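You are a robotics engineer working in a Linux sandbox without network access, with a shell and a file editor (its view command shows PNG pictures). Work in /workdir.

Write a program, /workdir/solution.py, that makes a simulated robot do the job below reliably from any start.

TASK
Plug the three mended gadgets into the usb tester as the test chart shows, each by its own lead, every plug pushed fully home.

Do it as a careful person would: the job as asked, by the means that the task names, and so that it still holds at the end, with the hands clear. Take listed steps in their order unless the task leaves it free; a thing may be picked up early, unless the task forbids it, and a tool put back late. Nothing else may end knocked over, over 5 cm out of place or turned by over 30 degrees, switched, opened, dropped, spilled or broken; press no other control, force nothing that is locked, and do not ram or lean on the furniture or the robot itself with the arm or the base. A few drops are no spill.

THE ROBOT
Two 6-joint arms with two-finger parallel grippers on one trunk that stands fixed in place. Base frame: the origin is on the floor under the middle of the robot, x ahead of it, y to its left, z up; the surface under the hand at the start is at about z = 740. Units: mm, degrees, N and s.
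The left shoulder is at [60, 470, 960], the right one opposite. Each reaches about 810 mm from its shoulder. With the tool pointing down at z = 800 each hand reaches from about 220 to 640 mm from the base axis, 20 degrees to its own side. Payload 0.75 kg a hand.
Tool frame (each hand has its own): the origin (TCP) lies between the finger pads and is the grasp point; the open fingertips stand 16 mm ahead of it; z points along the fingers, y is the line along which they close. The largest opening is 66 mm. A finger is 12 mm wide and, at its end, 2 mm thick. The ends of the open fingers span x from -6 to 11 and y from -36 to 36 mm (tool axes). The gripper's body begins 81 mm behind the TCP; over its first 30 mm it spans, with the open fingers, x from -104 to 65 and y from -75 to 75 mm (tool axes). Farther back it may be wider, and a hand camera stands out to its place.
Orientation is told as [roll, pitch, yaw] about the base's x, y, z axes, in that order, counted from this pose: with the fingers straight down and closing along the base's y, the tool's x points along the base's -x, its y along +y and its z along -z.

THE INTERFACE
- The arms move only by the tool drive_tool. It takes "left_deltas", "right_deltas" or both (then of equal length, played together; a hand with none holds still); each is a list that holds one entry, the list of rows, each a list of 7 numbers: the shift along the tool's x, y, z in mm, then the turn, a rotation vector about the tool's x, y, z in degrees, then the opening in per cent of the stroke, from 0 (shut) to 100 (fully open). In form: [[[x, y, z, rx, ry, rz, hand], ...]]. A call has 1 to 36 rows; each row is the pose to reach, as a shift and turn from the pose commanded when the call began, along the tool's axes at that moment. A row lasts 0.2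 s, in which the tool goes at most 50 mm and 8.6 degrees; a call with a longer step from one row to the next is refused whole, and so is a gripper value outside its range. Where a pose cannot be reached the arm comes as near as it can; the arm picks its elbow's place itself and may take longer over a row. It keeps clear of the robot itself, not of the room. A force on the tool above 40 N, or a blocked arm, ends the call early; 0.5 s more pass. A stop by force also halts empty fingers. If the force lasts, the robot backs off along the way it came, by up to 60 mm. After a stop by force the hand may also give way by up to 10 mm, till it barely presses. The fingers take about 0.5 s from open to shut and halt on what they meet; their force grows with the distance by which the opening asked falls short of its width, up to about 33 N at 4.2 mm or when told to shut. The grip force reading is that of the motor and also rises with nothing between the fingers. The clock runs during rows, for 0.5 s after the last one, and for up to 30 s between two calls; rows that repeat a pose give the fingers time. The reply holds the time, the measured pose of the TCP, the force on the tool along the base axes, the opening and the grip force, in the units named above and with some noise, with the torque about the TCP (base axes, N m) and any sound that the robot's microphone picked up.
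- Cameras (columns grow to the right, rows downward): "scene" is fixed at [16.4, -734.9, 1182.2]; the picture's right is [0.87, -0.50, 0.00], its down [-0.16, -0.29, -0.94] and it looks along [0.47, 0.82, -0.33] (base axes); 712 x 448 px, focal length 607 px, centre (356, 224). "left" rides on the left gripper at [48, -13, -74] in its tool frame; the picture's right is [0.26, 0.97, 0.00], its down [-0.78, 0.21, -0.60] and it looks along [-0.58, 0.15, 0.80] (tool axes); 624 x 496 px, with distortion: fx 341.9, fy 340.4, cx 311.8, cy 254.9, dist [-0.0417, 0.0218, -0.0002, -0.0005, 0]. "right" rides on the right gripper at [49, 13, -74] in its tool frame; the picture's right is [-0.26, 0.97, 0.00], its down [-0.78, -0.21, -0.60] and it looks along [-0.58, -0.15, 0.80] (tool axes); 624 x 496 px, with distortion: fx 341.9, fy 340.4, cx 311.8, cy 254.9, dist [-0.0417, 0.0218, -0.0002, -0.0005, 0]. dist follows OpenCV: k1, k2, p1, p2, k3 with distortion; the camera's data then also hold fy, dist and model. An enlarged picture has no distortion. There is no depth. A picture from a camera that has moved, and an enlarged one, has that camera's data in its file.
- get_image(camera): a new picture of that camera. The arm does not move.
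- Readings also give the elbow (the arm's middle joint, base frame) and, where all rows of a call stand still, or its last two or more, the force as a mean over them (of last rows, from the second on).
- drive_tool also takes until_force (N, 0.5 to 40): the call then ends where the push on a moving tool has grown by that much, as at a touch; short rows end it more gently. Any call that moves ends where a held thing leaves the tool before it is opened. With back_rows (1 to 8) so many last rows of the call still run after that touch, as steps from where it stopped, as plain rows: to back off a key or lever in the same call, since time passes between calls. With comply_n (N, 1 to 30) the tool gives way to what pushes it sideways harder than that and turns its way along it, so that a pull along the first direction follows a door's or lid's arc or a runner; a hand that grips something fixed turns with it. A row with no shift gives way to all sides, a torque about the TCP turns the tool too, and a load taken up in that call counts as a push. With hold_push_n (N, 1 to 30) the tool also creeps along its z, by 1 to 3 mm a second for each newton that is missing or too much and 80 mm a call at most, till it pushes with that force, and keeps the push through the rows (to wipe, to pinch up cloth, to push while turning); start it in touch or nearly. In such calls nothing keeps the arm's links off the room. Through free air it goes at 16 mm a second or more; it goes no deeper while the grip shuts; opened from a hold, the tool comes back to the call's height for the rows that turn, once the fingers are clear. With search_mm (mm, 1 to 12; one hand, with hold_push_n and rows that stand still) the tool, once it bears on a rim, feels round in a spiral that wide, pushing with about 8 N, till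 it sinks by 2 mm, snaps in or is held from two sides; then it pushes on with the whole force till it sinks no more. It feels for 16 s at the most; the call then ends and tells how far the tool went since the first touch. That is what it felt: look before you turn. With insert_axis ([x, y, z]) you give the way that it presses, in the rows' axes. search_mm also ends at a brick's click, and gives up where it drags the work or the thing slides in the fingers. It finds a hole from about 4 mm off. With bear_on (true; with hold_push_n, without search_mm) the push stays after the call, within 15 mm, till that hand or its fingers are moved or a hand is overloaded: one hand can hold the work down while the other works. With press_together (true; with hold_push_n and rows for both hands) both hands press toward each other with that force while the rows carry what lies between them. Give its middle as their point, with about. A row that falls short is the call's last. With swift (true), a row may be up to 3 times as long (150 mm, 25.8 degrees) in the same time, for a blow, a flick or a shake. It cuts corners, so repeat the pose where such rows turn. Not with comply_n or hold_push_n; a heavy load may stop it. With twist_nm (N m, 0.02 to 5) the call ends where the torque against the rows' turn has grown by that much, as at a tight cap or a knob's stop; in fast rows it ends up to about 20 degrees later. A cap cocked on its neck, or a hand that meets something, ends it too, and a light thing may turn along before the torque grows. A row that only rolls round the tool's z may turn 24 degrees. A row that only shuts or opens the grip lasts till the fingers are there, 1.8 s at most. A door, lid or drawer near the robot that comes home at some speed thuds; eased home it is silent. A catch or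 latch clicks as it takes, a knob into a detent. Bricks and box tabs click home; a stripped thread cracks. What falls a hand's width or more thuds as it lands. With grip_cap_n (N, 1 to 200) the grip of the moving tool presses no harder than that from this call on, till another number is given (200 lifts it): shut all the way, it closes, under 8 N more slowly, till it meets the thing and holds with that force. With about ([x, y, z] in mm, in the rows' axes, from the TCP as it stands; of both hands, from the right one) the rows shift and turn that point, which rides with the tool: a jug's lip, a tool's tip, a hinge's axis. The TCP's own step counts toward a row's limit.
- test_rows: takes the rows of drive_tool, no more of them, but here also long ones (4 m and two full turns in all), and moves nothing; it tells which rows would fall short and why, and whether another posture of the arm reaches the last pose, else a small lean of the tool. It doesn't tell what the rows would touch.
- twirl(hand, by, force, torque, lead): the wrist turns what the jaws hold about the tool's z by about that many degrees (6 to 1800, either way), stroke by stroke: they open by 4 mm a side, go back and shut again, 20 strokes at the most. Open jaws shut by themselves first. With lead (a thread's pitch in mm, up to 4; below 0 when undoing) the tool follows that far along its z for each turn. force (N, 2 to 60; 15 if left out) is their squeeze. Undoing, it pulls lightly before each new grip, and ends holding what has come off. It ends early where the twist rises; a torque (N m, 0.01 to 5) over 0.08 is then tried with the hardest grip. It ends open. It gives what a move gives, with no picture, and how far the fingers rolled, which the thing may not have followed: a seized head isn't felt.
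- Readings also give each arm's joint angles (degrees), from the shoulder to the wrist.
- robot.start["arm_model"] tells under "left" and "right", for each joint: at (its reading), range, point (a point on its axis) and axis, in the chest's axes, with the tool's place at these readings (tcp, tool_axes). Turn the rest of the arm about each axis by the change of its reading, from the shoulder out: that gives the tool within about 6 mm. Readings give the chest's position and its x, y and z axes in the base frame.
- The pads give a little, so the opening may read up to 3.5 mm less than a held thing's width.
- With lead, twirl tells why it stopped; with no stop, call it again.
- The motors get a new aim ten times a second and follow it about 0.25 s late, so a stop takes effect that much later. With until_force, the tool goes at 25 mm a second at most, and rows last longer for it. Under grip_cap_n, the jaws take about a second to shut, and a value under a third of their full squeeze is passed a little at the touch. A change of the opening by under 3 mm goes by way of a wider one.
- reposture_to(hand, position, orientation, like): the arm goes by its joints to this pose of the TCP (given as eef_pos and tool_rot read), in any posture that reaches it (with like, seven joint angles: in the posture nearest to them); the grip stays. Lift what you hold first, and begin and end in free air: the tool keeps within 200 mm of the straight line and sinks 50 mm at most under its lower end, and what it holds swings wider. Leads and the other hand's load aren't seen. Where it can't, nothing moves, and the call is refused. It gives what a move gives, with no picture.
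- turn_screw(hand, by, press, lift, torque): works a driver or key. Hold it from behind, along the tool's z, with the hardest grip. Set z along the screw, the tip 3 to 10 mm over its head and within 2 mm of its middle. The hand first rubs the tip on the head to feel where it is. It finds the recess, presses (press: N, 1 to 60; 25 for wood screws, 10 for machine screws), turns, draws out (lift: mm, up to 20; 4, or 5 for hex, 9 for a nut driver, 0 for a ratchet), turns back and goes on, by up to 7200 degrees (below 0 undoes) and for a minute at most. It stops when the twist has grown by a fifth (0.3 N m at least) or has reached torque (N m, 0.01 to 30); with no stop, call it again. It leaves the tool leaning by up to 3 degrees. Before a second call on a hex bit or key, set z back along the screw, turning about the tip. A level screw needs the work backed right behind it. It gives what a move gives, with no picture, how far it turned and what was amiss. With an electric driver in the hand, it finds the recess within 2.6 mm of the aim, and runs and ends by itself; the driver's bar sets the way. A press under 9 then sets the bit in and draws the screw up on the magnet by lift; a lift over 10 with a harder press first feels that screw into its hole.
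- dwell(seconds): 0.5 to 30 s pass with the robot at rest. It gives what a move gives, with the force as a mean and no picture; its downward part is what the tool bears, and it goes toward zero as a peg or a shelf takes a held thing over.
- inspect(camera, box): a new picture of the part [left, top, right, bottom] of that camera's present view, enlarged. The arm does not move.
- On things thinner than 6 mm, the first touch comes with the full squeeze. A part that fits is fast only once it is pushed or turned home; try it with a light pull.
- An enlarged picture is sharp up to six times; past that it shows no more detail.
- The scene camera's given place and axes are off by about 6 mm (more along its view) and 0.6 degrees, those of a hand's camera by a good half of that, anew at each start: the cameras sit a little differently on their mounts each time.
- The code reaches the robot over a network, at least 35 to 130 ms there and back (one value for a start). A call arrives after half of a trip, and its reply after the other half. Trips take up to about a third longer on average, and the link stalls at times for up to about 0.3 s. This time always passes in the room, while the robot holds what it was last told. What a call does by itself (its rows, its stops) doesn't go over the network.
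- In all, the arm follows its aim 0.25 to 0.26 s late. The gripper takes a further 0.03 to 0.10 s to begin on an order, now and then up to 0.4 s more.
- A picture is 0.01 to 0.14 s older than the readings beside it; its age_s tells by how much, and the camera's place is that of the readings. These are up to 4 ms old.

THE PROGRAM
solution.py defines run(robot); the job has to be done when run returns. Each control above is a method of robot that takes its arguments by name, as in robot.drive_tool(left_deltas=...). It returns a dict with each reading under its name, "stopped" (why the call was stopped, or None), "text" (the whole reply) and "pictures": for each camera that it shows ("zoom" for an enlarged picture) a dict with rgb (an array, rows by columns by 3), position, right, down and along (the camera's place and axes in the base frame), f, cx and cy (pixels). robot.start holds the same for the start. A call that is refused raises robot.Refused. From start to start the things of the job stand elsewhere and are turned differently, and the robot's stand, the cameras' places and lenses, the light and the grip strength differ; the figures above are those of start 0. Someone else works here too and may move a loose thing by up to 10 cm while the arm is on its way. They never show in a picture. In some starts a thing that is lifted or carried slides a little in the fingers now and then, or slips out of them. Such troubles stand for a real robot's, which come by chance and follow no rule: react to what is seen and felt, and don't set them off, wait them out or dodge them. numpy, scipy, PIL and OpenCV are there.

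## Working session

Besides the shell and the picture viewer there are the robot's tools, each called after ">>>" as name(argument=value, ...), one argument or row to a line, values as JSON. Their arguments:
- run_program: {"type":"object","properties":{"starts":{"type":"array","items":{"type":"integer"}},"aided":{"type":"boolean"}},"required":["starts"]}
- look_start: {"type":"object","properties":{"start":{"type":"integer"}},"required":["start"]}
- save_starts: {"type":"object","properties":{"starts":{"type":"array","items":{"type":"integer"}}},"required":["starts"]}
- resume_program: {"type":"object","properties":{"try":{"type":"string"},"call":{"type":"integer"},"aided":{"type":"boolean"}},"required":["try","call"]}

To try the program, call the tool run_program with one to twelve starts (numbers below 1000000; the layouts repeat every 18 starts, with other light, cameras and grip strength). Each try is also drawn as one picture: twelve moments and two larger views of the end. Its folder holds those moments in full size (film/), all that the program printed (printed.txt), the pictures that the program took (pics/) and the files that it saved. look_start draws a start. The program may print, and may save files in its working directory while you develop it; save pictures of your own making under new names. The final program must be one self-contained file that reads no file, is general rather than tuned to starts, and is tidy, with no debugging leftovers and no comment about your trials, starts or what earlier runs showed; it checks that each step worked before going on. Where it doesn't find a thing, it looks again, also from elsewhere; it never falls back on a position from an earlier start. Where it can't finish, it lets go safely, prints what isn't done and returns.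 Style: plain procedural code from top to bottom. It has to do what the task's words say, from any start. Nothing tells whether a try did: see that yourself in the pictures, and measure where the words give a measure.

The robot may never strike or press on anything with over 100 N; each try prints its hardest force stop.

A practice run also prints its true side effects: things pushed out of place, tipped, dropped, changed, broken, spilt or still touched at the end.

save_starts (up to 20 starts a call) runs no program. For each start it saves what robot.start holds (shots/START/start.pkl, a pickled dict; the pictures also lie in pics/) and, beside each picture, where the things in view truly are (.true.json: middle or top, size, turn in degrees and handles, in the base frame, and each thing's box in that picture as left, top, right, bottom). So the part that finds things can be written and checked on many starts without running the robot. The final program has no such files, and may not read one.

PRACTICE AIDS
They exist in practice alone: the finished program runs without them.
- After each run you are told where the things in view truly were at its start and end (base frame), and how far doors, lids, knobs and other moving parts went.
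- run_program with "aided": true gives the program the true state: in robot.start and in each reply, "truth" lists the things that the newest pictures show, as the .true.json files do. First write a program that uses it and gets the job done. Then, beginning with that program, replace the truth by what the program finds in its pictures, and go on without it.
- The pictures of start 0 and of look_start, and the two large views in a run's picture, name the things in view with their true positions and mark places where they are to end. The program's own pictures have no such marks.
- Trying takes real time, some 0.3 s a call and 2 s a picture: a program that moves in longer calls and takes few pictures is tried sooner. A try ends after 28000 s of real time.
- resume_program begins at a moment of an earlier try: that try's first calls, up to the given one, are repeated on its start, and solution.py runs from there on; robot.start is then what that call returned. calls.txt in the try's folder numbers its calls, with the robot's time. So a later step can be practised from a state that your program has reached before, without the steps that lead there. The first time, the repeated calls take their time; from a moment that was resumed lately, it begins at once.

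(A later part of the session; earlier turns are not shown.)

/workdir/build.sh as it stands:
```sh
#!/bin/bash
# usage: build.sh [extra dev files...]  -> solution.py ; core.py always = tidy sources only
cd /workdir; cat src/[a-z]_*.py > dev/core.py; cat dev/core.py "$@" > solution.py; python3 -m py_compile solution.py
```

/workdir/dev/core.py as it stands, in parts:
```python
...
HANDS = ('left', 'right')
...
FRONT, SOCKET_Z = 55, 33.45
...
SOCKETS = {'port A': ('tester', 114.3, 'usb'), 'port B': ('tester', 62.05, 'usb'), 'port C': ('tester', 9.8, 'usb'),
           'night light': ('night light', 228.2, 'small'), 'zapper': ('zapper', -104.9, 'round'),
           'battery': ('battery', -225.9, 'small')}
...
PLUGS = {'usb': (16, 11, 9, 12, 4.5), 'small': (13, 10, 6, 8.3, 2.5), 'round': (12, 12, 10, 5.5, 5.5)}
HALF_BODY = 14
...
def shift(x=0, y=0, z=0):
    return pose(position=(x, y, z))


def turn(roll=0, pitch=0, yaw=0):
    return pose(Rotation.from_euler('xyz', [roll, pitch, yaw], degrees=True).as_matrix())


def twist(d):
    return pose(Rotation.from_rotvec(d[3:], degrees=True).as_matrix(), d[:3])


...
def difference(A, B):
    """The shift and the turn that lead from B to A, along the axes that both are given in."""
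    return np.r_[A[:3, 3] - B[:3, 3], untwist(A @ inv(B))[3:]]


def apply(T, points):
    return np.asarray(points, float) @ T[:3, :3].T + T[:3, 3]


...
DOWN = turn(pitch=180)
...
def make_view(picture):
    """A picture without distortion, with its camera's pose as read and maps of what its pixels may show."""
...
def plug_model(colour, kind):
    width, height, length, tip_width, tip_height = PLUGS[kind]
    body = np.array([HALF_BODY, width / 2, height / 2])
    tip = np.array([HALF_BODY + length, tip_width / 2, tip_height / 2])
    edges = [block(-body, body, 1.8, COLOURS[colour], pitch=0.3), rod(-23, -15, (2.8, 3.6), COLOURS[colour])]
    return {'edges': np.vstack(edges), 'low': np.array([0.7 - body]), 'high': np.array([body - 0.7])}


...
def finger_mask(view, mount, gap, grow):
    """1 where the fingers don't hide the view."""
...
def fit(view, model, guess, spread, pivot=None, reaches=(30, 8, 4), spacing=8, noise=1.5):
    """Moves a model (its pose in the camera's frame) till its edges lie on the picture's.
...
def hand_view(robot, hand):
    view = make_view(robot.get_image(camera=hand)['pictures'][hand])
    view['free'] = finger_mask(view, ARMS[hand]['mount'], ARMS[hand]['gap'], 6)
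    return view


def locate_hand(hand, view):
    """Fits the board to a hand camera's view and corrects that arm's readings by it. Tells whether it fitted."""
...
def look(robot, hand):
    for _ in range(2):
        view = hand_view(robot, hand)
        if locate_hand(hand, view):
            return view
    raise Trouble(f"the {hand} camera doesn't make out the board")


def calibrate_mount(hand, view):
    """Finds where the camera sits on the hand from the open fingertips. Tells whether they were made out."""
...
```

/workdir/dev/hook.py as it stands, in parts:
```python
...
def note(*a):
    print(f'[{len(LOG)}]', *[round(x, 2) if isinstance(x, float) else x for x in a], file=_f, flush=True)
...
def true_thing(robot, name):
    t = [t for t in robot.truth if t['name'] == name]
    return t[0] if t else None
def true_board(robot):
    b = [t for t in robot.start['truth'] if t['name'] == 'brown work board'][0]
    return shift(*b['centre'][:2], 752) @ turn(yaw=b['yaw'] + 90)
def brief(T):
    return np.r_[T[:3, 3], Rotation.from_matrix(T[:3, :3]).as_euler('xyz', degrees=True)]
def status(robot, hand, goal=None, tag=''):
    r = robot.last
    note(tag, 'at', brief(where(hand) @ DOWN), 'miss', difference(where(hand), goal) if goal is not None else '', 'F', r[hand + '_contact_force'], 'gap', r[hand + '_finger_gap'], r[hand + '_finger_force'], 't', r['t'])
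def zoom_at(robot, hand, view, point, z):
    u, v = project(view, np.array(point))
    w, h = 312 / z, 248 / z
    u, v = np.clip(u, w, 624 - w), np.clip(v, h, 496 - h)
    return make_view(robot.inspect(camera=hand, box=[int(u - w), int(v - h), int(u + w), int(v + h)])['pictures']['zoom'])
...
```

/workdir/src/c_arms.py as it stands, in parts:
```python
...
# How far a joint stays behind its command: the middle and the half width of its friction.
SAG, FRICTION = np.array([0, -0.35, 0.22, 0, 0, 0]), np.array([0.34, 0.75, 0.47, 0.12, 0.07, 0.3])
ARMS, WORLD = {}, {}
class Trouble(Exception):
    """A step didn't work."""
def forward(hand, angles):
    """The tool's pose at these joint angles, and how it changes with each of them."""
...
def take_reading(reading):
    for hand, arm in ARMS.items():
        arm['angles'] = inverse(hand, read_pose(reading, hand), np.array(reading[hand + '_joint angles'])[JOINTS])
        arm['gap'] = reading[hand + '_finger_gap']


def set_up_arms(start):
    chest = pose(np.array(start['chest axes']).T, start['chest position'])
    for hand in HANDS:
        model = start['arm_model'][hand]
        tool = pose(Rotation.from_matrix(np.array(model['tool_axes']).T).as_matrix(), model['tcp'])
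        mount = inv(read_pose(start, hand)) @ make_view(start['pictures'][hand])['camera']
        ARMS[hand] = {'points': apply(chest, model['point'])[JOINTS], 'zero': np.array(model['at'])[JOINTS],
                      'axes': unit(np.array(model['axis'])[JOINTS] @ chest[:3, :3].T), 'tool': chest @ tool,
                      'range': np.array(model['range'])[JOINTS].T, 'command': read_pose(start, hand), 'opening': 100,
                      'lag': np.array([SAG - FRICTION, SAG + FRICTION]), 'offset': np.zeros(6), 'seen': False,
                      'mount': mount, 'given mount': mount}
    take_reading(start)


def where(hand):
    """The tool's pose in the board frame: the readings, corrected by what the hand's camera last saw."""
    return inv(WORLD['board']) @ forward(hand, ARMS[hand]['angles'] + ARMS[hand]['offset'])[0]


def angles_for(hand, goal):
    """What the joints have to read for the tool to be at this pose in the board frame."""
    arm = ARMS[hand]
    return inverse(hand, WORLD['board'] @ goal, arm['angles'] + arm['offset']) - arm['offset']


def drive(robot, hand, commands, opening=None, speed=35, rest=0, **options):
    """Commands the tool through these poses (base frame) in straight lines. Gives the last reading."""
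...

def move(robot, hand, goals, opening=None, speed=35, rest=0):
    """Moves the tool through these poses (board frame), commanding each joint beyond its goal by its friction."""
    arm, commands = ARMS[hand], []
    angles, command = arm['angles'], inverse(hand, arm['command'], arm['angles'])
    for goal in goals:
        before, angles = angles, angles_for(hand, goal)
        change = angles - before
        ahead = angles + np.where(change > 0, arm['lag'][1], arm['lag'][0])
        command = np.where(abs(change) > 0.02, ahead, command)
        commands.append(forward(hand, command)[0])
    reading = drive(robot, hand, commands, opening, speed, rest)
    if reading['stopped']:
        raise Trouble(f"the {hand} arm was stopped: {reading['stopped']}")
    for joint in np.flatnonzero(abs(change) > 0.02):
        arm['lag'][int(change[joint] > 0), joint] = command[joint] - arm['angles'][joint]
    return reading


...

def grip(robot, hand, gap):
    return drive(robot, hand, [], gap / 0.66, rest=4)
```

```bash
cd /workdir && python3 - <<'EOF'
p='src/c_arms.py'; s=open(p).read()
a=s.index('def move('); b=s.index('def grip(')
s=s[:a]+'''def move(robot, hand, goals, opening=None, speed=35, rest=0):
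    """Moves the tool through these poses (board frame), commanding each joint beyond its goal by its friction."""
    arm, commands = ARMS[hand], []
    angles = arm['angles']
    for goal in goals:
        before, angles = angles, angles_for(hand, goal)
        ahead = SAG + FRICTION * np.clip((angles - before) / 0.2, -1, 1)
        commands += [forward(hand, before + ahead)[0], forward(hand, angles + ahead)[0]]
    reading = drive(robot, hand, commands, opening, speed, rest)
    if reading['stopped']:
        raise Trouble(f"the {hand} arm was stopped: {reading['stopped']}")
    return reading


'''+s[b:]
s=s.replace("np.array([0, -0.35, 0.22, 0, 0, 0]), np.array([0.34, 0.75, 0.47, 0.12, 0.07, 0.3])","np.array([0, -0.5, 0.35, 0, 0, 0]), np.array([0.2, 0.8, 0.5, 0.2, 0.1, 0.25])")
s=s.replace("'lag': np.array([SAG - FRICTION, SAG + FRICTION]), ","")
open(p,'w').write(s)
EOF
cat > dev/x3.py <<'EOF'
def grasp_in_plug(kind, pitch):
    c, s = np.cos(np.radians(pitch)), np.sin(np.radians(pitch))
    return shift(5.5 - 3.3 * c - 16.4 * s, 0, 1.5 + 16.4 * c + 7.1 * s - PLUGS[kind][1] / 2) @ turn(pitch=-pitch) @ DOWN
def trial(robot):
    set_up_arms(robot.start); WORLD['board'] = true_board(robot)
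    for h in HANDS:
        v = make_view(robot.start['pictures'][h]); v['free'] = finger_mask(v, ARMS[h]['mount'], 66, 6); note(h, locate_hand(h, v), ARMS[h]['offset'])
    x = WORLD['board'][0, 3]
    h, colour, kind, sock, pitch, P = {451: ('left', 'black', 'usb', 'port B', 30, shift(-35, 206, 5.5) @ turn(yaw=90)),
        410: ('right', 'black', 'round', 'zapper', 30, shift(-35, -187, 6) @ turn(yaw=-90)),
        424: ('right', 'orange', 'small', 'battery', 30, shift(-85, -221, 5) @ turn(yaw=-90)),
        504: ('left', 'white', 'small', 'night light', 30, shift(-135, 215, 5) @ turn(yaw=90))}[round(x)]
    s = 1 if h == 'left' else -1; name = f'{colour} {kind} plug'
    move(robot, HANDS[s > 0], [inv(WORLD['board']) @ shift(300, -380 * s, 1000) @ DOWN])
    move(robot, h, [shift(-80, 120 * s, 120) @ DOWN, shift(-80, 120 * s, 50) @ DOWN])
    v = hand_view(robot, h); note('mount', calibrate_mount(h, v), v['fit']['share']); locate_hand(h, v)
    G = grasp_in_plug(kind, pitch); M = plug_model(colour, kind)
    goal = shift(z=20) @ P @ G
    move(robot, h, [shift(z=30) @ goal, goal], opening=55, rest=3); status(robot, h, goal, 'above')
    v = look(robot, h); status(robot, h, goal, 'looked'); miss = difference(goal, where(h))
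    f = fit(v, M, v['board'] @ P, [4, 4, .2, .3, .3, 5], spacing=3); P = inv(v['board']) @ f['pose']; note('plug', brief(P), f['share'], f['doubt'])
    goal = P @ G
    move(robot, h, [goal], speed=5, rest=3); status(robot, h, goal, 'grasp')
    grip(robot, h, 0); status(robot, h, goal, 'shut')
    v = look(robot, h); status(robot, h, goal, 'looked')
    f = fit(v, M, v['board'] @ P, [3, 3, .2, .3, .3, 2], spacing=3); P = inv(v['board']) @ f['pose']; note('plug', brief(P), f['share'], f['doubt'])
    H = inv(where(h)) @ P; note('in hand', brief(G @ H))
    zoom_at(robot, h, v, f['pose'][:3, 3], 3)
    S = shift(FRONT - HALF_BODY, SOCKETS[sock][1], SOCKET_Z); tip = PLUGS[kind][2]
    def inhand(v, tag):
        f = fit(v, M, inv(ARMS[h]['mount']) @ H, [1, .5, 1, 1, 2, 1], spacing=3); note(tag, 'in hand', brief(G @ ARMS[h]['mount'] @ f['pose']), f['share'], f['doubt'])
        note('   plug vs socket', brief(inv(S) @ where(h) @ H), (true_thing(robot, name) or {}).get('centre')); return f
    def tell(tag):
        r = robot.last; note(tag, 'tip', brief(inv(S) @ where(h) @ H @ shift(tip + 14)) - [14, 0, 0, 0, 0, 0], 'F', r.get(h + '_mean force', r[h + '_contact_force']), r['t'])
        return brief(inv(S) @ where(h) @ H @ shift(tip + 14)) - [14, 0, 0, 0, 0, 0]
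    back = shift(-tip - 14) @ S @ inv(H)
    move(robot, h, [shift(z=35) @ where(h)], speed=15)
    move(robot, h, [shift(-40, 0, 10) @ back, back], speed=20, rest=3); tell('standoff')
    v = look(robot, h); tell('looked'); f = inhand(v, 'standoff'); zoom_at(robot, h, v, apply(f['pose'], [14, 0, 0]), 3)
    bias = np.zeros(6)
    def aim(x, y=0, z=0): return S @ shift(14 + x + bias[0], y + bias[1], z + bias[2]) @ twist(np.r_[0, 0, 0, bias[3:]]) @ shift(-14 - tip) @ inv(H)
    for k in range(5):
        move(robot, h, [aim(-16), aim(-3)], speed=3, rest=3); e = tell('dry') + [3, 0, 0, 0, 0, 0]
        if k == 0: look(robot, h); e = tell('looked') + [3, 0, 0, 0, 0, 0]
        if k != 3: bias -= e
    for k in range(6):
        move(robot, h, [aim(-14), aim(4)], speed=3, rest=3); e = tell('poke')
        if e[0] > 2: break
        bias[1:] -= e[1:]
    v = look(robot, h); tell('looked'); f = inhand(v, 'poked')
    for k in range(7):
        drive(robot, h, [WORLD['board'] @ shift(3) @ inv(WORLD['board']) @ ARMS[h]['command']], speed=2, rest=3); tell('push')
    v = look(robot, h); tell('looked'); f = inhand(v, 'pushed'); zoom_at(robot, h, v, apply(f['pose'], [14, 0, 0]), 3)
    drive(robot, h, [WORLD['board'] @ shift(-15) @ inv(WORLD['board']) @ ARMS[h]['command']], speed=3, rest=3); tell('pull')
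    for k in range(10):
        drive(robot, h, [WORLD['board'] @ shift(-4) @ inv(WORLD['board']) @ ARMS[h]['command']], speed=2, rest=3)
        if tell('pull')[0] < -2: break
    v = look(robot, h); tell('looked'); f = inhand(v, 'pulled')
    for y, z in ((2, -1.5), (-1, 2)):
        move(robot, h, [aim(-16, y, z), aim(-2, y, z)], speed=3, rest=3); tell('before search')
        axis = (inv(where(h))[:3, 0]).tolist()
        r = robot.drive_tool(**{h + '_deltas': [[[0, 0, 0, 0, 0, 0, 0]] * 10]}, hold_push_n=15, search_mm=4, insert_axis=axis); take_reading(r); tell('searched')
        note([l for l in r['text'].split('\n') if not l.startswith(('left_', 'right_', 'chest', 't:'))])
        ARMS[h]['command'] = forward(h, ARMS[h]['angles'] + SAG)[0]
        v = look(robot, h); tell('looked'); f = inhand(v, 'searched')
        if z == 2: break
        for k in range(10):
            drive(robot, h, [WORLD['board'] @ shift(-6) @ inv(WORLD['board']) @ ARMS[h]['command']], speed=2, rest=3)
            if tell('pull')[0] < -2: break
    grip(robot, h, 24); tell('open')
    move(robot, h, [shift(-15, 0, 30) @ where(h)], opening=55); v = look(robot, h); zoom_at(robot, h, v, apply(v['board'] @ S, [10, 0, 0]), 3)
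    note(true_thing(robot, name))
    move(robot, h, [shift(-30, 0, 100) @ where(h)])
EOF
./build.sh dev/hook.py dev/x3.py
```

```text
(no output)
```

>>> run_program(
  starts=[1,2,4,14],
  aided=true,
)

```text
start 1: the program ran to its end; ended at 136 s after 56 calls; force stops 0; side effects: none; picture: runs/007_start1/film.png
truly, at the start (base frame, mm): white lead middle [317.0, 24.0, 754.0]; white small plug middle [319.0, 219.0, 757.0], turned -1.0 degrees; white usb plug middle [315.0, -173.0, 757.0], turned 179.0 degrees; orange lead middle [366.0, -7.0, 754.0]; orange usb plug middle [369.0, 205.0, 757.0], turned -1.0 degrees; orange small plug middle [364.0, -217.0, 757.0], turned 179.0 degrees; black lead middle [416.0, 13.0, 754.0]; black usb plug middle [419.0, 209.0, 757.0], turned -1.0 degrees; black round plug middle [414.0, -184.0, 758.0], turned 179.0 degrees; blue battery pack middle [544.0, -225.0, 778.0], turned -91.0 degrees; pocket bug zapper middle [545.0, -104.0, 804.0], turned -91.0 degrees; folded blue shirt middle [391.0, -425.0, 771.0], turned -89.0 degrees; folded blue shirt middle [390.0, -433.0, 750.0], turned -91.0 degrees; brown work board middle [451.0, 2.0, 752.0], turned -91.0 degrees; usb tester middle [547.0, 63.0, 787.0], turned -91.0 degrees; wooden night light middle [544.0, 229.0, 806.0], turned -91.0 degrees
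truly, at the end (base frame, mm): white lead middle [317.0, 24.0, 754.0]; white small plug middle [319.0, 219.0, 757.0], turned -1.0 degrees; white usb plug middle [315.0, -173.0, 757.0], turned 179.0 degrees; orange lead middle [366.0, -7.0, 754.0]; orange usb plug middle [369.0, 205.0, 757.0], turned -1.0 degrees; orange small plug middle [364.0, -217.0, 757.0], turned 180.0 degrees; black lead middle [407.0, -15.0, 761.0]; black usb plug middle [494.0, 63.0, 785.0], turned -91.0 degrees; black round plug middle [419.0, -191.0, 758.0], turned 166.0 degrees; usb tester middle [548.0, 63.0, 787.0], turned -91.0 degrees; brown work board middle [452.0, 2.0, 752.0], turned -91.0 degrees; wooden night light middle [544.0, 229.0, 806.0], turned -91.0 degrees; pocket bug zapper middle [546.0, -104.0, 804.0], turned -91.0 degrees; folded blue shirt middle [391.0, -425.0, 771.0], turned -89.0 degrees; folded blue shirt middle [390.0, -433.0, 750.0], turned -91.0 degrees; test chart middle [742.0, 40.0, 873.0], turned -91.0 degrees

start 2: the program ran to its end; ended at 168 s after 67 calls; force stops 0; side effects: none; picture: runs/007_start2/film.png
truly, at the start (base frame, mm): white lead middle [274.0, -38.0, 754.0]; white small plug middle [273.0, 158.0, 757.0], turned 0.0 degrees; white usb plug middle [276.0, -234.0, 757.0], turned -180.0 degrees; orange lead middle [324.0, -67.0, 754.0]; orange usb plug middle [323.0, 144.0, 757.0], turned 0.0 degrees; orange small plug middle [326.0, -277.0, 757.0], turned -180.0 degrees; black lead middle [374.0, -47.0, 754.0]; black usb plug middle [373.0, 150.0, 757.0], turned 0.0 degrees; black round plug middle [376.0, -244.0, 758.0], turned -180.0 degrees; wooden night light middle [498.0, 172.0, 806.0],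 turned -90.0 degrees; usb tester middle [504.0, 6.0, 787.0], turned -90.0 degrees; brown work board middle [410.0, -57.0, 752.0], turned -90.0 degrees; pocket bug zapper middle [505.0, -161.0, 804.0], turned -90.0 degrees; blue battery pack middle [506.0, -282.0, 778.0], turned -90.0 degrees; folded blue shirt middle [341.0, -475.0, 771.0], turned -89.0 degrees; folded blue shirt middle [340.0, -483.0, 750.0], turned -91.0 degrees
truly, at the end (base frame, mm): white lead middle [274.0, -38.0, 754.0]; white small plug middle [273.0, 158.0, 757.0], turned 0.0 degrees; white usb plug middle [276.0, -234.0, 757.0], turned -180.0 degrees; orange lead middle [324.0, -67.0, 754.0]; orange usb plug middle [323.0, 144.0, 757.0], turned 0.0 degrees; orange small plug middle [327.0, -277.0, 757.0], turned -179.0 degrees; black lead middle [403.0, -41.0, 758.0]; black usb plug middle [373.0, 148.0, 757.0], turned -1.0 degrees; black round plug middle [512.0, -183.0, 760.0], turned -115.0 degrees; pocket bug zapper middle [592.0, -155.0, 805.0], turned -90.0 degrees; blue battery pack middle [507.0, -282.0, 778.0], turned -90.0 degrees; brown work board middle [410.0, -56.0, 752.0], turned -90.0 degrees; usb tester middle [504.0, 6.0, 787.0], turned -90.0 degrees; test chart middle [704.0, -69.0, 873.0], turned -90.0 degrees; green football shirt middle [452.0, 367.0, 776.0]; white wash tub middle [450.0, 365.0, 775.0], turned -90.0 degrees

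start 4: the program ran to its end; ended at 145 s after 58 calls; force stops 0; side effects: none; picture: runs/007_start4/film.png
truly, at the start (base frame, mm): white lead middle [289.0, -133.0, 754.0]; white small plug middle [293.0, 63.0, 757.0], turned -1.0 degrees; white usb plug middle [285.0, -329.0, 757.0], turned 179.0 degrees; orange lead middle [338.0, -164.0, 754.0]; orange usb plug middle [343.0, 48.0, 757.0], turned -1.0 degrees; orange small plug middle [335.0, -374.0, 757.0], turned 179.0 degrees; black lead middle [388.0, -144.0, 754.0]; black usb plug middle [393.0, 52.0, 757.0], turned -1.0 degrees; black round plug middle [385.0, -341.0, 758.0], turned 179.0 degrees; wooden night light middle [518.0, 71.0, 806.0], turned -91.0 degrees; usb tester middle [520.0, -95.0, 787.0], turned -91.0 degrees; folded blue shirt middle [391.0, -575.0, 771.0], turned -89.0 degrees; blue battery pack middle [514.0, -383.0, 778.0], turned -91.0 degrees; brown work board middle [424.0, -155.0, 752.0], turned -91.0 degrees; pocket bug zapper middle [517.0, -262.0, 804.0], turned -91.0 degrees; folded blue shirt middle [390.0, -583.0, 750.0], turned -91.0 degrees
truly, at the end (base frame, mm): white lead middle [291.0, -134.0, 754.0]; white small plug middle [294.0, 61.0, 757.0], turned -1.0 degrees; white usb plug middle [290.0, -330.0, 757.0], turned 180.0 degrees; orange lead middle [363.0, -234.0, 754.0]; orange usb plug middle [343.0, -25.0, 757.0], turned 0.0 degrees; orange small plug middle [453.0, -410.0, 757.0], turned -121.0 degrees; black lead middle [390.0, -145.0, 754.0]; black usb plug middle [394.0, 51.0, 757.0], turned -1.0 degrees; black round plug middle [393.0, -342.0, 758.0], turned -176.0 degrees; blue battery pack middle [521.0, -385.0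, 784.0], turned -90.0 degrees; pocket bug zapper middle [521.0, -262.0, 804.0], turned -91.0 degrees; folded blue shirt middle [391.0, -575.0, 771.0], turned -89.0 degrees; folded blue shirt middle [390.0, -583.0, 750.0], turned -91.0 degrees; brown work board middle [428.0, -156.0, 752.0], turned -90.0 degrees; green football shirt middle [502.0, 267.0, 776.0]; usb tester middle [523.0, -95.0, 787.0], turned -91.0 degrees

start 14: the program ran to its end; ended at 149 s after 56 calls; force stops 0; side effects: none; picture: runs/007_start14/film.png
truly, at the start (base frame, mm): white lead middle [369.0, 62.0, 754.0]; white small plug middle [366.0, 257.0, 757.0], turned 1.0 degrees; white usb plug middle [371.0, -135.0, 757.0], turned -179.0 degrees; orange lead middle [419.0, 32.0, 754.0]; orange usb plug middle [416.0, 244.0, 757.0], turned 1.0 degrees; orange small plug middle [422.0, -178.0, 757.0], turned -179.0 degrees; black lead middle [468.0, 53.0, 754.0]; black usb plug middle [466.0, 249.0, 757.0], turned 1.0 degrees; black round plug middle [472.0, -144.0, 758.0], turned -179.0 degrees; folded blue shirt middle [441.0, -375.0, 771.0], turned -89.0 degrees; pocket bug zapper middle [601.0, -60.0, 804.0], turned -89.0 degrees; brown work board middle [504.0, 43.0, 752.0], turned -89.0 degrees; blue battery pack middle [602.0, -181.0, 778.0], turned -89.0 degrees; folded blue shirt middle [440.0, -383.0, 750.0], turned -91.0 degrees; usb tester middle [598.0, 107.0, 787.0], turned -89.0 degrees; wooden night light middle [591.0, 273.0, 806.0], turned -89.0 degrees
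truly, at the end (base frame, mm): white lead middle [435.0, 147.0, 772.0]; white small plug middle [547.0, 273.0, 803.0], turned -91.0 degrees; orange lead middle [419.0, 32.0, 754.0]; orange usb plug middle [419.0, 244.0, 757.0], turned 0.0 degrees; orange small plug middle [423.0, -178.0, 757.0], turned -179.0 degrees; black lead middle [468.0, 53.0, 754.0]; black usb plug middle [468.0, 249.0, 757.0], turned 0.0 degrees; black round plug middle [472.0, -144.0, 758.0], turned -179.0 degrees; wooden night light middle [601.0, 269.0, 816.0], turned -94.0 degrees; green football shirt middle [552.0, 467.0, 776.0]; white wash tub middle [550.0, 465.0, 775.0], turned -90.0 degrees; usb tester middle [600.0, 106.0, 787.0], turned -89.0 degrees; folded blue shirt middle [441.0, -375.0, 771.0], turned -89.0 degrees; folded blue shirt middle [440.0, -383.0, 750.0], turned -91.0 degrees; brown work board middle [506.0, 43.0, 752.0], turned -89.0 degrees; pocket bug zapper middle [602.0, -61.0, 804.0], turned -89.0 degrees
```

```bash
cd /workdir; cat runs/007_start1/log.txt | cut -c1-200
```

```text
[0] left True [ 2.45 -2.2   1.96  0.8  -3.51  2.91]
[0] right True [ 0.31  0.09 -0.65 -0.44  0.49 -0.18]
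[3] mount True 0.8924062
[4] above at [-38.57 198.92  39.51   0.65 -29.78  89.34] miss [-3.57 -1.52  0.25 -0.22  0.57 -0.33] F [0.9, -1.9, 2.4] gap 36.0 0.1 t 15.0
[5] looked at [-38.17 199.75  38.11   0.75 -29.68  89.98] miss [-3.17 -0.69 -1.14 -0.32  0.65  0.35] F [0.9, -1.9, 2.4] gap 36.0 0.1 t 15.0
[5] plug [-35.84 207.12   5.36   0.01   0.14  89.35] 0.6957877 [0.31 0.1  0.19 0.3  0.29 0.5 ]
[6] grasp at [-38.6  199.65  18.03   0.43 -29.65  89.09] miss [-2.7  -1.95 -1.1  -0.21  0.37 -0.04] F [0.4, -0.4, 2.1] gap 36.0 0.1 t 17.9
[7] shut at [-38.71 200.68  17.87   0.52 -29.95  89.  ] miss [-2.81 -0.92 -1.26  0.09  0.44 -0.09] F [-2.0, 2.6, 3.2] gap 14.9 30.5 t 19.4
[8] looked at [-37.44 202.8   18.05   0.43 -30.03  89.05] miss [-1.54  1.2  -1.08  0.17  0.36 -0.09] F [-2.0, 2.6, 3.2] gap 14.9 30.5 t 19.4
[8] plug [-37.88 208.33   5.28  -0.03   0.26  90.33] 0.6391862 [0.38 0.37 0.19 0.3  0.29 1.22]
[8] in hand [-0.04  0.42  0.98 -0.39  0.29  1.06]
[11] standoff tip [-15.49   1.11  -2.34  -0.     0.42   0.25] F [-4.93, 6.24, 1.83] 27.2
[12] looked tip [-13.64   5.35   0.44   0.55  -0.34   0.62] F [-4.93, 6.24, 1.83] 27.2
[12] standoff in hand [-0.02  0.56  0.87 -0.37  1.22  1.19] 0.47561064 [0.74 0.27 0.47 0.92 0.96 0.77]
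[12]    plug vs socket [-22.64   5.1    0.3    0.55  -0.34   0.62] [470.0, 69.0, 786.0]
[14] dry tip [-5.79  0.41 -2.6   0.18  0.42  0.08] F [-5.82, 6.63, 1.87] 31.6
[15] looked tip [-5.3   0.69 -2.39  0.12  0.38  0.14] F [-5.82, 6.63, 1.87] 31.6
[16] dry tip [-2.59 -1.64  0.16 -0.05 -0.   -0.06] F [-6.07, 6.68, 1.65] 36.8
[17] dry tip [-3.47  1.48  0.06  0.2   0.    0.18] F [-5.63, 6.53, 1.62] 41.4
[18] dry tip [-3.33 -0.81  0.01 -0.16 -0.17 -0.21] F [-5.72, 6.92, 1.82] 46.0
[19] dry tip [-3.43 -0.34  0.07 -0.24 -0.06 -0.06] F [-5.94, 6.65, 1.82] 50.6
[20] poke tip [-0.14 -3.03 -2.17  0.45  0.47 -0.29] F [-9.04, 8.63, 2.87] 55.2
[21] poke tip [ 0.68  0.8   0.21 -0.17 -0.28 -0.01] F [-7.7, 7.56, 1.69] 60.4
[22] poke tip [ 1.    0.39  0.52 -0.27  0.34 -0.08] F [-8.01, 8.07, 1.5] 65.5
[23] poke tip [ 1.15 -0.72  0.62 -0.05 -0.03  0.15] F [-8.84, 8.16, 2.47] 70.7
[24] poke tip [ 1.38 -0.63  0.6   0.23  0.02 -0.2 ] F [-8.55, 8.31, 2.97] 75.9
[25] poke tip [ 1.55 -0.36  0.62 -0.22 -0.01  0.35] F [-8.76, 7.84, 3.86] 81.1
[26] looked tip [ 2.   -0.07  1.15 -0.29 -0.13  0.43] F [-8.76, 7.84, 3.86] 81.1
[26] poked in hand [ 0.07  0.68  1.57 -0.21 -0.26  0.5 ] 0.3706694 [0.76 0.29 0.47 0.93 0.95 0.81]
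[26]    plug vs socket [-6.99 -0.24  1.1  -0.29 -0.13  0.43] [486.0, 64.0, 787.0]
[27] push tip [ 1.66 -0.01  0.74 -0.18 -0.    0.26] F [-11.02, 9.41, 5.26] 83.4
[28] push tip [3.35 0.01 0.47 0.2  0.14 0.46] F [-13.36, 11.5, 6.56] 84.9
[29] push tip [ 4.98 -0.77  0.51  0.46  0.09  0.31] F [-16.19, 13.45, 7.75] 86.5
[30] push tip [ 7.01 -0.81  0.39  0.58  0.23  0.27] F [-16.33, 13.15, 8.85] 88.1
[31] push tip [ 9.66 -1.23  0.45  0.59  0.21  0.37] F [-18.68, 15.23, 9.23] 89.6
[32] push tip [10.05 -1.61 -0.11  0.78  0.37  0.38] F [-22.41, 18.06, 10.66] 91.2
[33] push tip [10.45 -1.97 -1.11  0.99  0.62  0.38] F [-24.9, 20.2, 12.63] 92.8
[34] looked tip [10.05 -0.66 -0.63  0.93  0.62  0.47] F [-24.9, 20.2, 12.63] 92.8
[34] pushed in hand [-0.43  0.56  1.19 -0.33 -0.27  0.81] 0.387799 [0.74 0.28 0.46 0.93 0.98 0.77]
[34]    plug vs socket [ 1.05 -0.85 -0.38  0.93  0.62  0.47] [494.0, 63.0, 786.0]
[36] pull tip [ 8.85  0.52 -1.06  0.16 -0.25  0.18] F [0.35, -4.31, 4.55] 97.6
[37] pull tip [ 8.51  0.83 -0.98 -0.16 -0.67 -0.09] F [5.81, -8.14, 0.74] 99.2
[38] pull tip [ 7.85  1.25 -0.69 -0.36 -0.91 -0.2 ] F [10.92, -11.21, -1.47] 100.7
[39] pull tip [ 6.39  2.75 -0.83 -0.38 -0.97 -0.11] F [11.96, -11.36, -1.95] 102.3
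[40] pull tip [ 4.48  3.57 -0.72 -0.58 -1.11 -0.11] F [15.85, -14.16, -4.5] 104.1
[41] pull tip [-7.15  5.93 -4.71  0.27 -0.13  0.33] F [5.34, -5.79, -1.87] 105.7
[42] looked tip [-5.16  3.76 -4.31  0.2  -0.26  0.4 ] F [5.34, -5.79, -1.87] 105.7
[42] pulled in hand [-0.13  0.7   1.04 -0.22 -0.17  0.56] 0.4760399 [0.75 0.28 0.47 0.93 1.02 0.79]
[42]    plug vs socket [-14.16   3.6   -4.41   0.2   -0.26   0.4 ] [479.0, 67.0, 782.0]
[43] before search tip [-2.16  4.99 -1.67  0.05 -0.44 -0.06] F [-5.92, 6.53, 1.77] 110.4
[44] TEXT stopped in row 10 (left hand): it sank and bears again, or is held from two sides; the commanded pose is now the measured one ["left joints allow a turn about the tool's z of: [230.0, -110.0
[44] searched tip [ 9.93 -1.03 -1.86  1.03  1.17 -1.07] F [-14.39, 10.4, 4.36] 114.9
[44] ["left joints allow a turn about the tool's z of: [230.0, -110.0]", 'the left tool went since the first touch: [8.5, -1.1, 0.8]', 'heard: snap', 'stopped in row 10 (left hand): it sank and bears 
[45] looked tip [ 9.67 -0.03 -1.76  0.99  1.29 -1.05] F [-14.39, 10.4, 4.36] 114.9
[45] searched in hand [-0.63  0.62  1.43 -0.16 -2.56  0.78] 0.47635242 [0.73 0.27 0.46 0.93 1.02 0.77]
[45]    plug vs socket [ 0.68  0.39 -1.24  0.99  1.29 -1.05] [494.0, 64.0, 785.0]
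[46] pull tip [ 8.71  0.37 -1.8   0.79  0.99 -0.99] F [8.21, -7.81, -0.47] 117.3
[47] pull tip [ 6.52  2.05 -1.72  0.56  0.67 -1.11] F [13.23, -11.2, -3.22] 119.1
[48] pull tip [-7.07  0.82 -4.87  1.05  1.39 -1.27] F [8.78, -8.02, -2.63] 120.9
[49] before search tip [-1.48  0.96  0.97 -0.09 -0.97 -0.44] F [-6.61, 7.0, 1.4] 125.1
[50] TEXT stopped in row 10 (left hand): it sank and bears again, or is held from two sides; the commanded pose is now the measured one ["left joints allow a turn about the tool's z of: [240.0, -110.0
[50] searched tip [ 9.07 -0.41 -1.61  1.31  0.85 -0.81] F [-14.75, 10.93, 4.66] 129.3
[50] ["left joints allow a turn about the tool's z of: [240.0, -110.0]", 'the left tool went since the first touch: [8.0, -0.8, 0.8]', 'heard: snap', 'stopped in row 10 (left hand): it sank and bears 
[51] looked tip [ 9.8  -0.42 -1.5   1.23  0.88 -0.75] F [-14.75, 10.93, 4.66] 129.3
[51] searched in hand [-0.58  0.59  1.37 -0.17 -2.26  0.88] 0.45200023 [0.74 0.28 0.46 0.92 1.02 0.77]
[51]    plug vs socket [ 0.81 -0.12 -1.15  1.23  0.88 -0.75] [494.0, 63.0, 785.0]
[52] open tip [ 8.74  0.29 -2.07  1.32  0.98 -0.67] F [-0.66, 0.99, -0.22] 131.9
[55] {'name': 'black usb plug', 'centre': [494.0, 63.0, 785.0], 'size': [16.0, 11.0, 47.0], 'yaw': -91.0, 'tilt': 92, 'foot_top_z': [779.0, 792.0]}
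```

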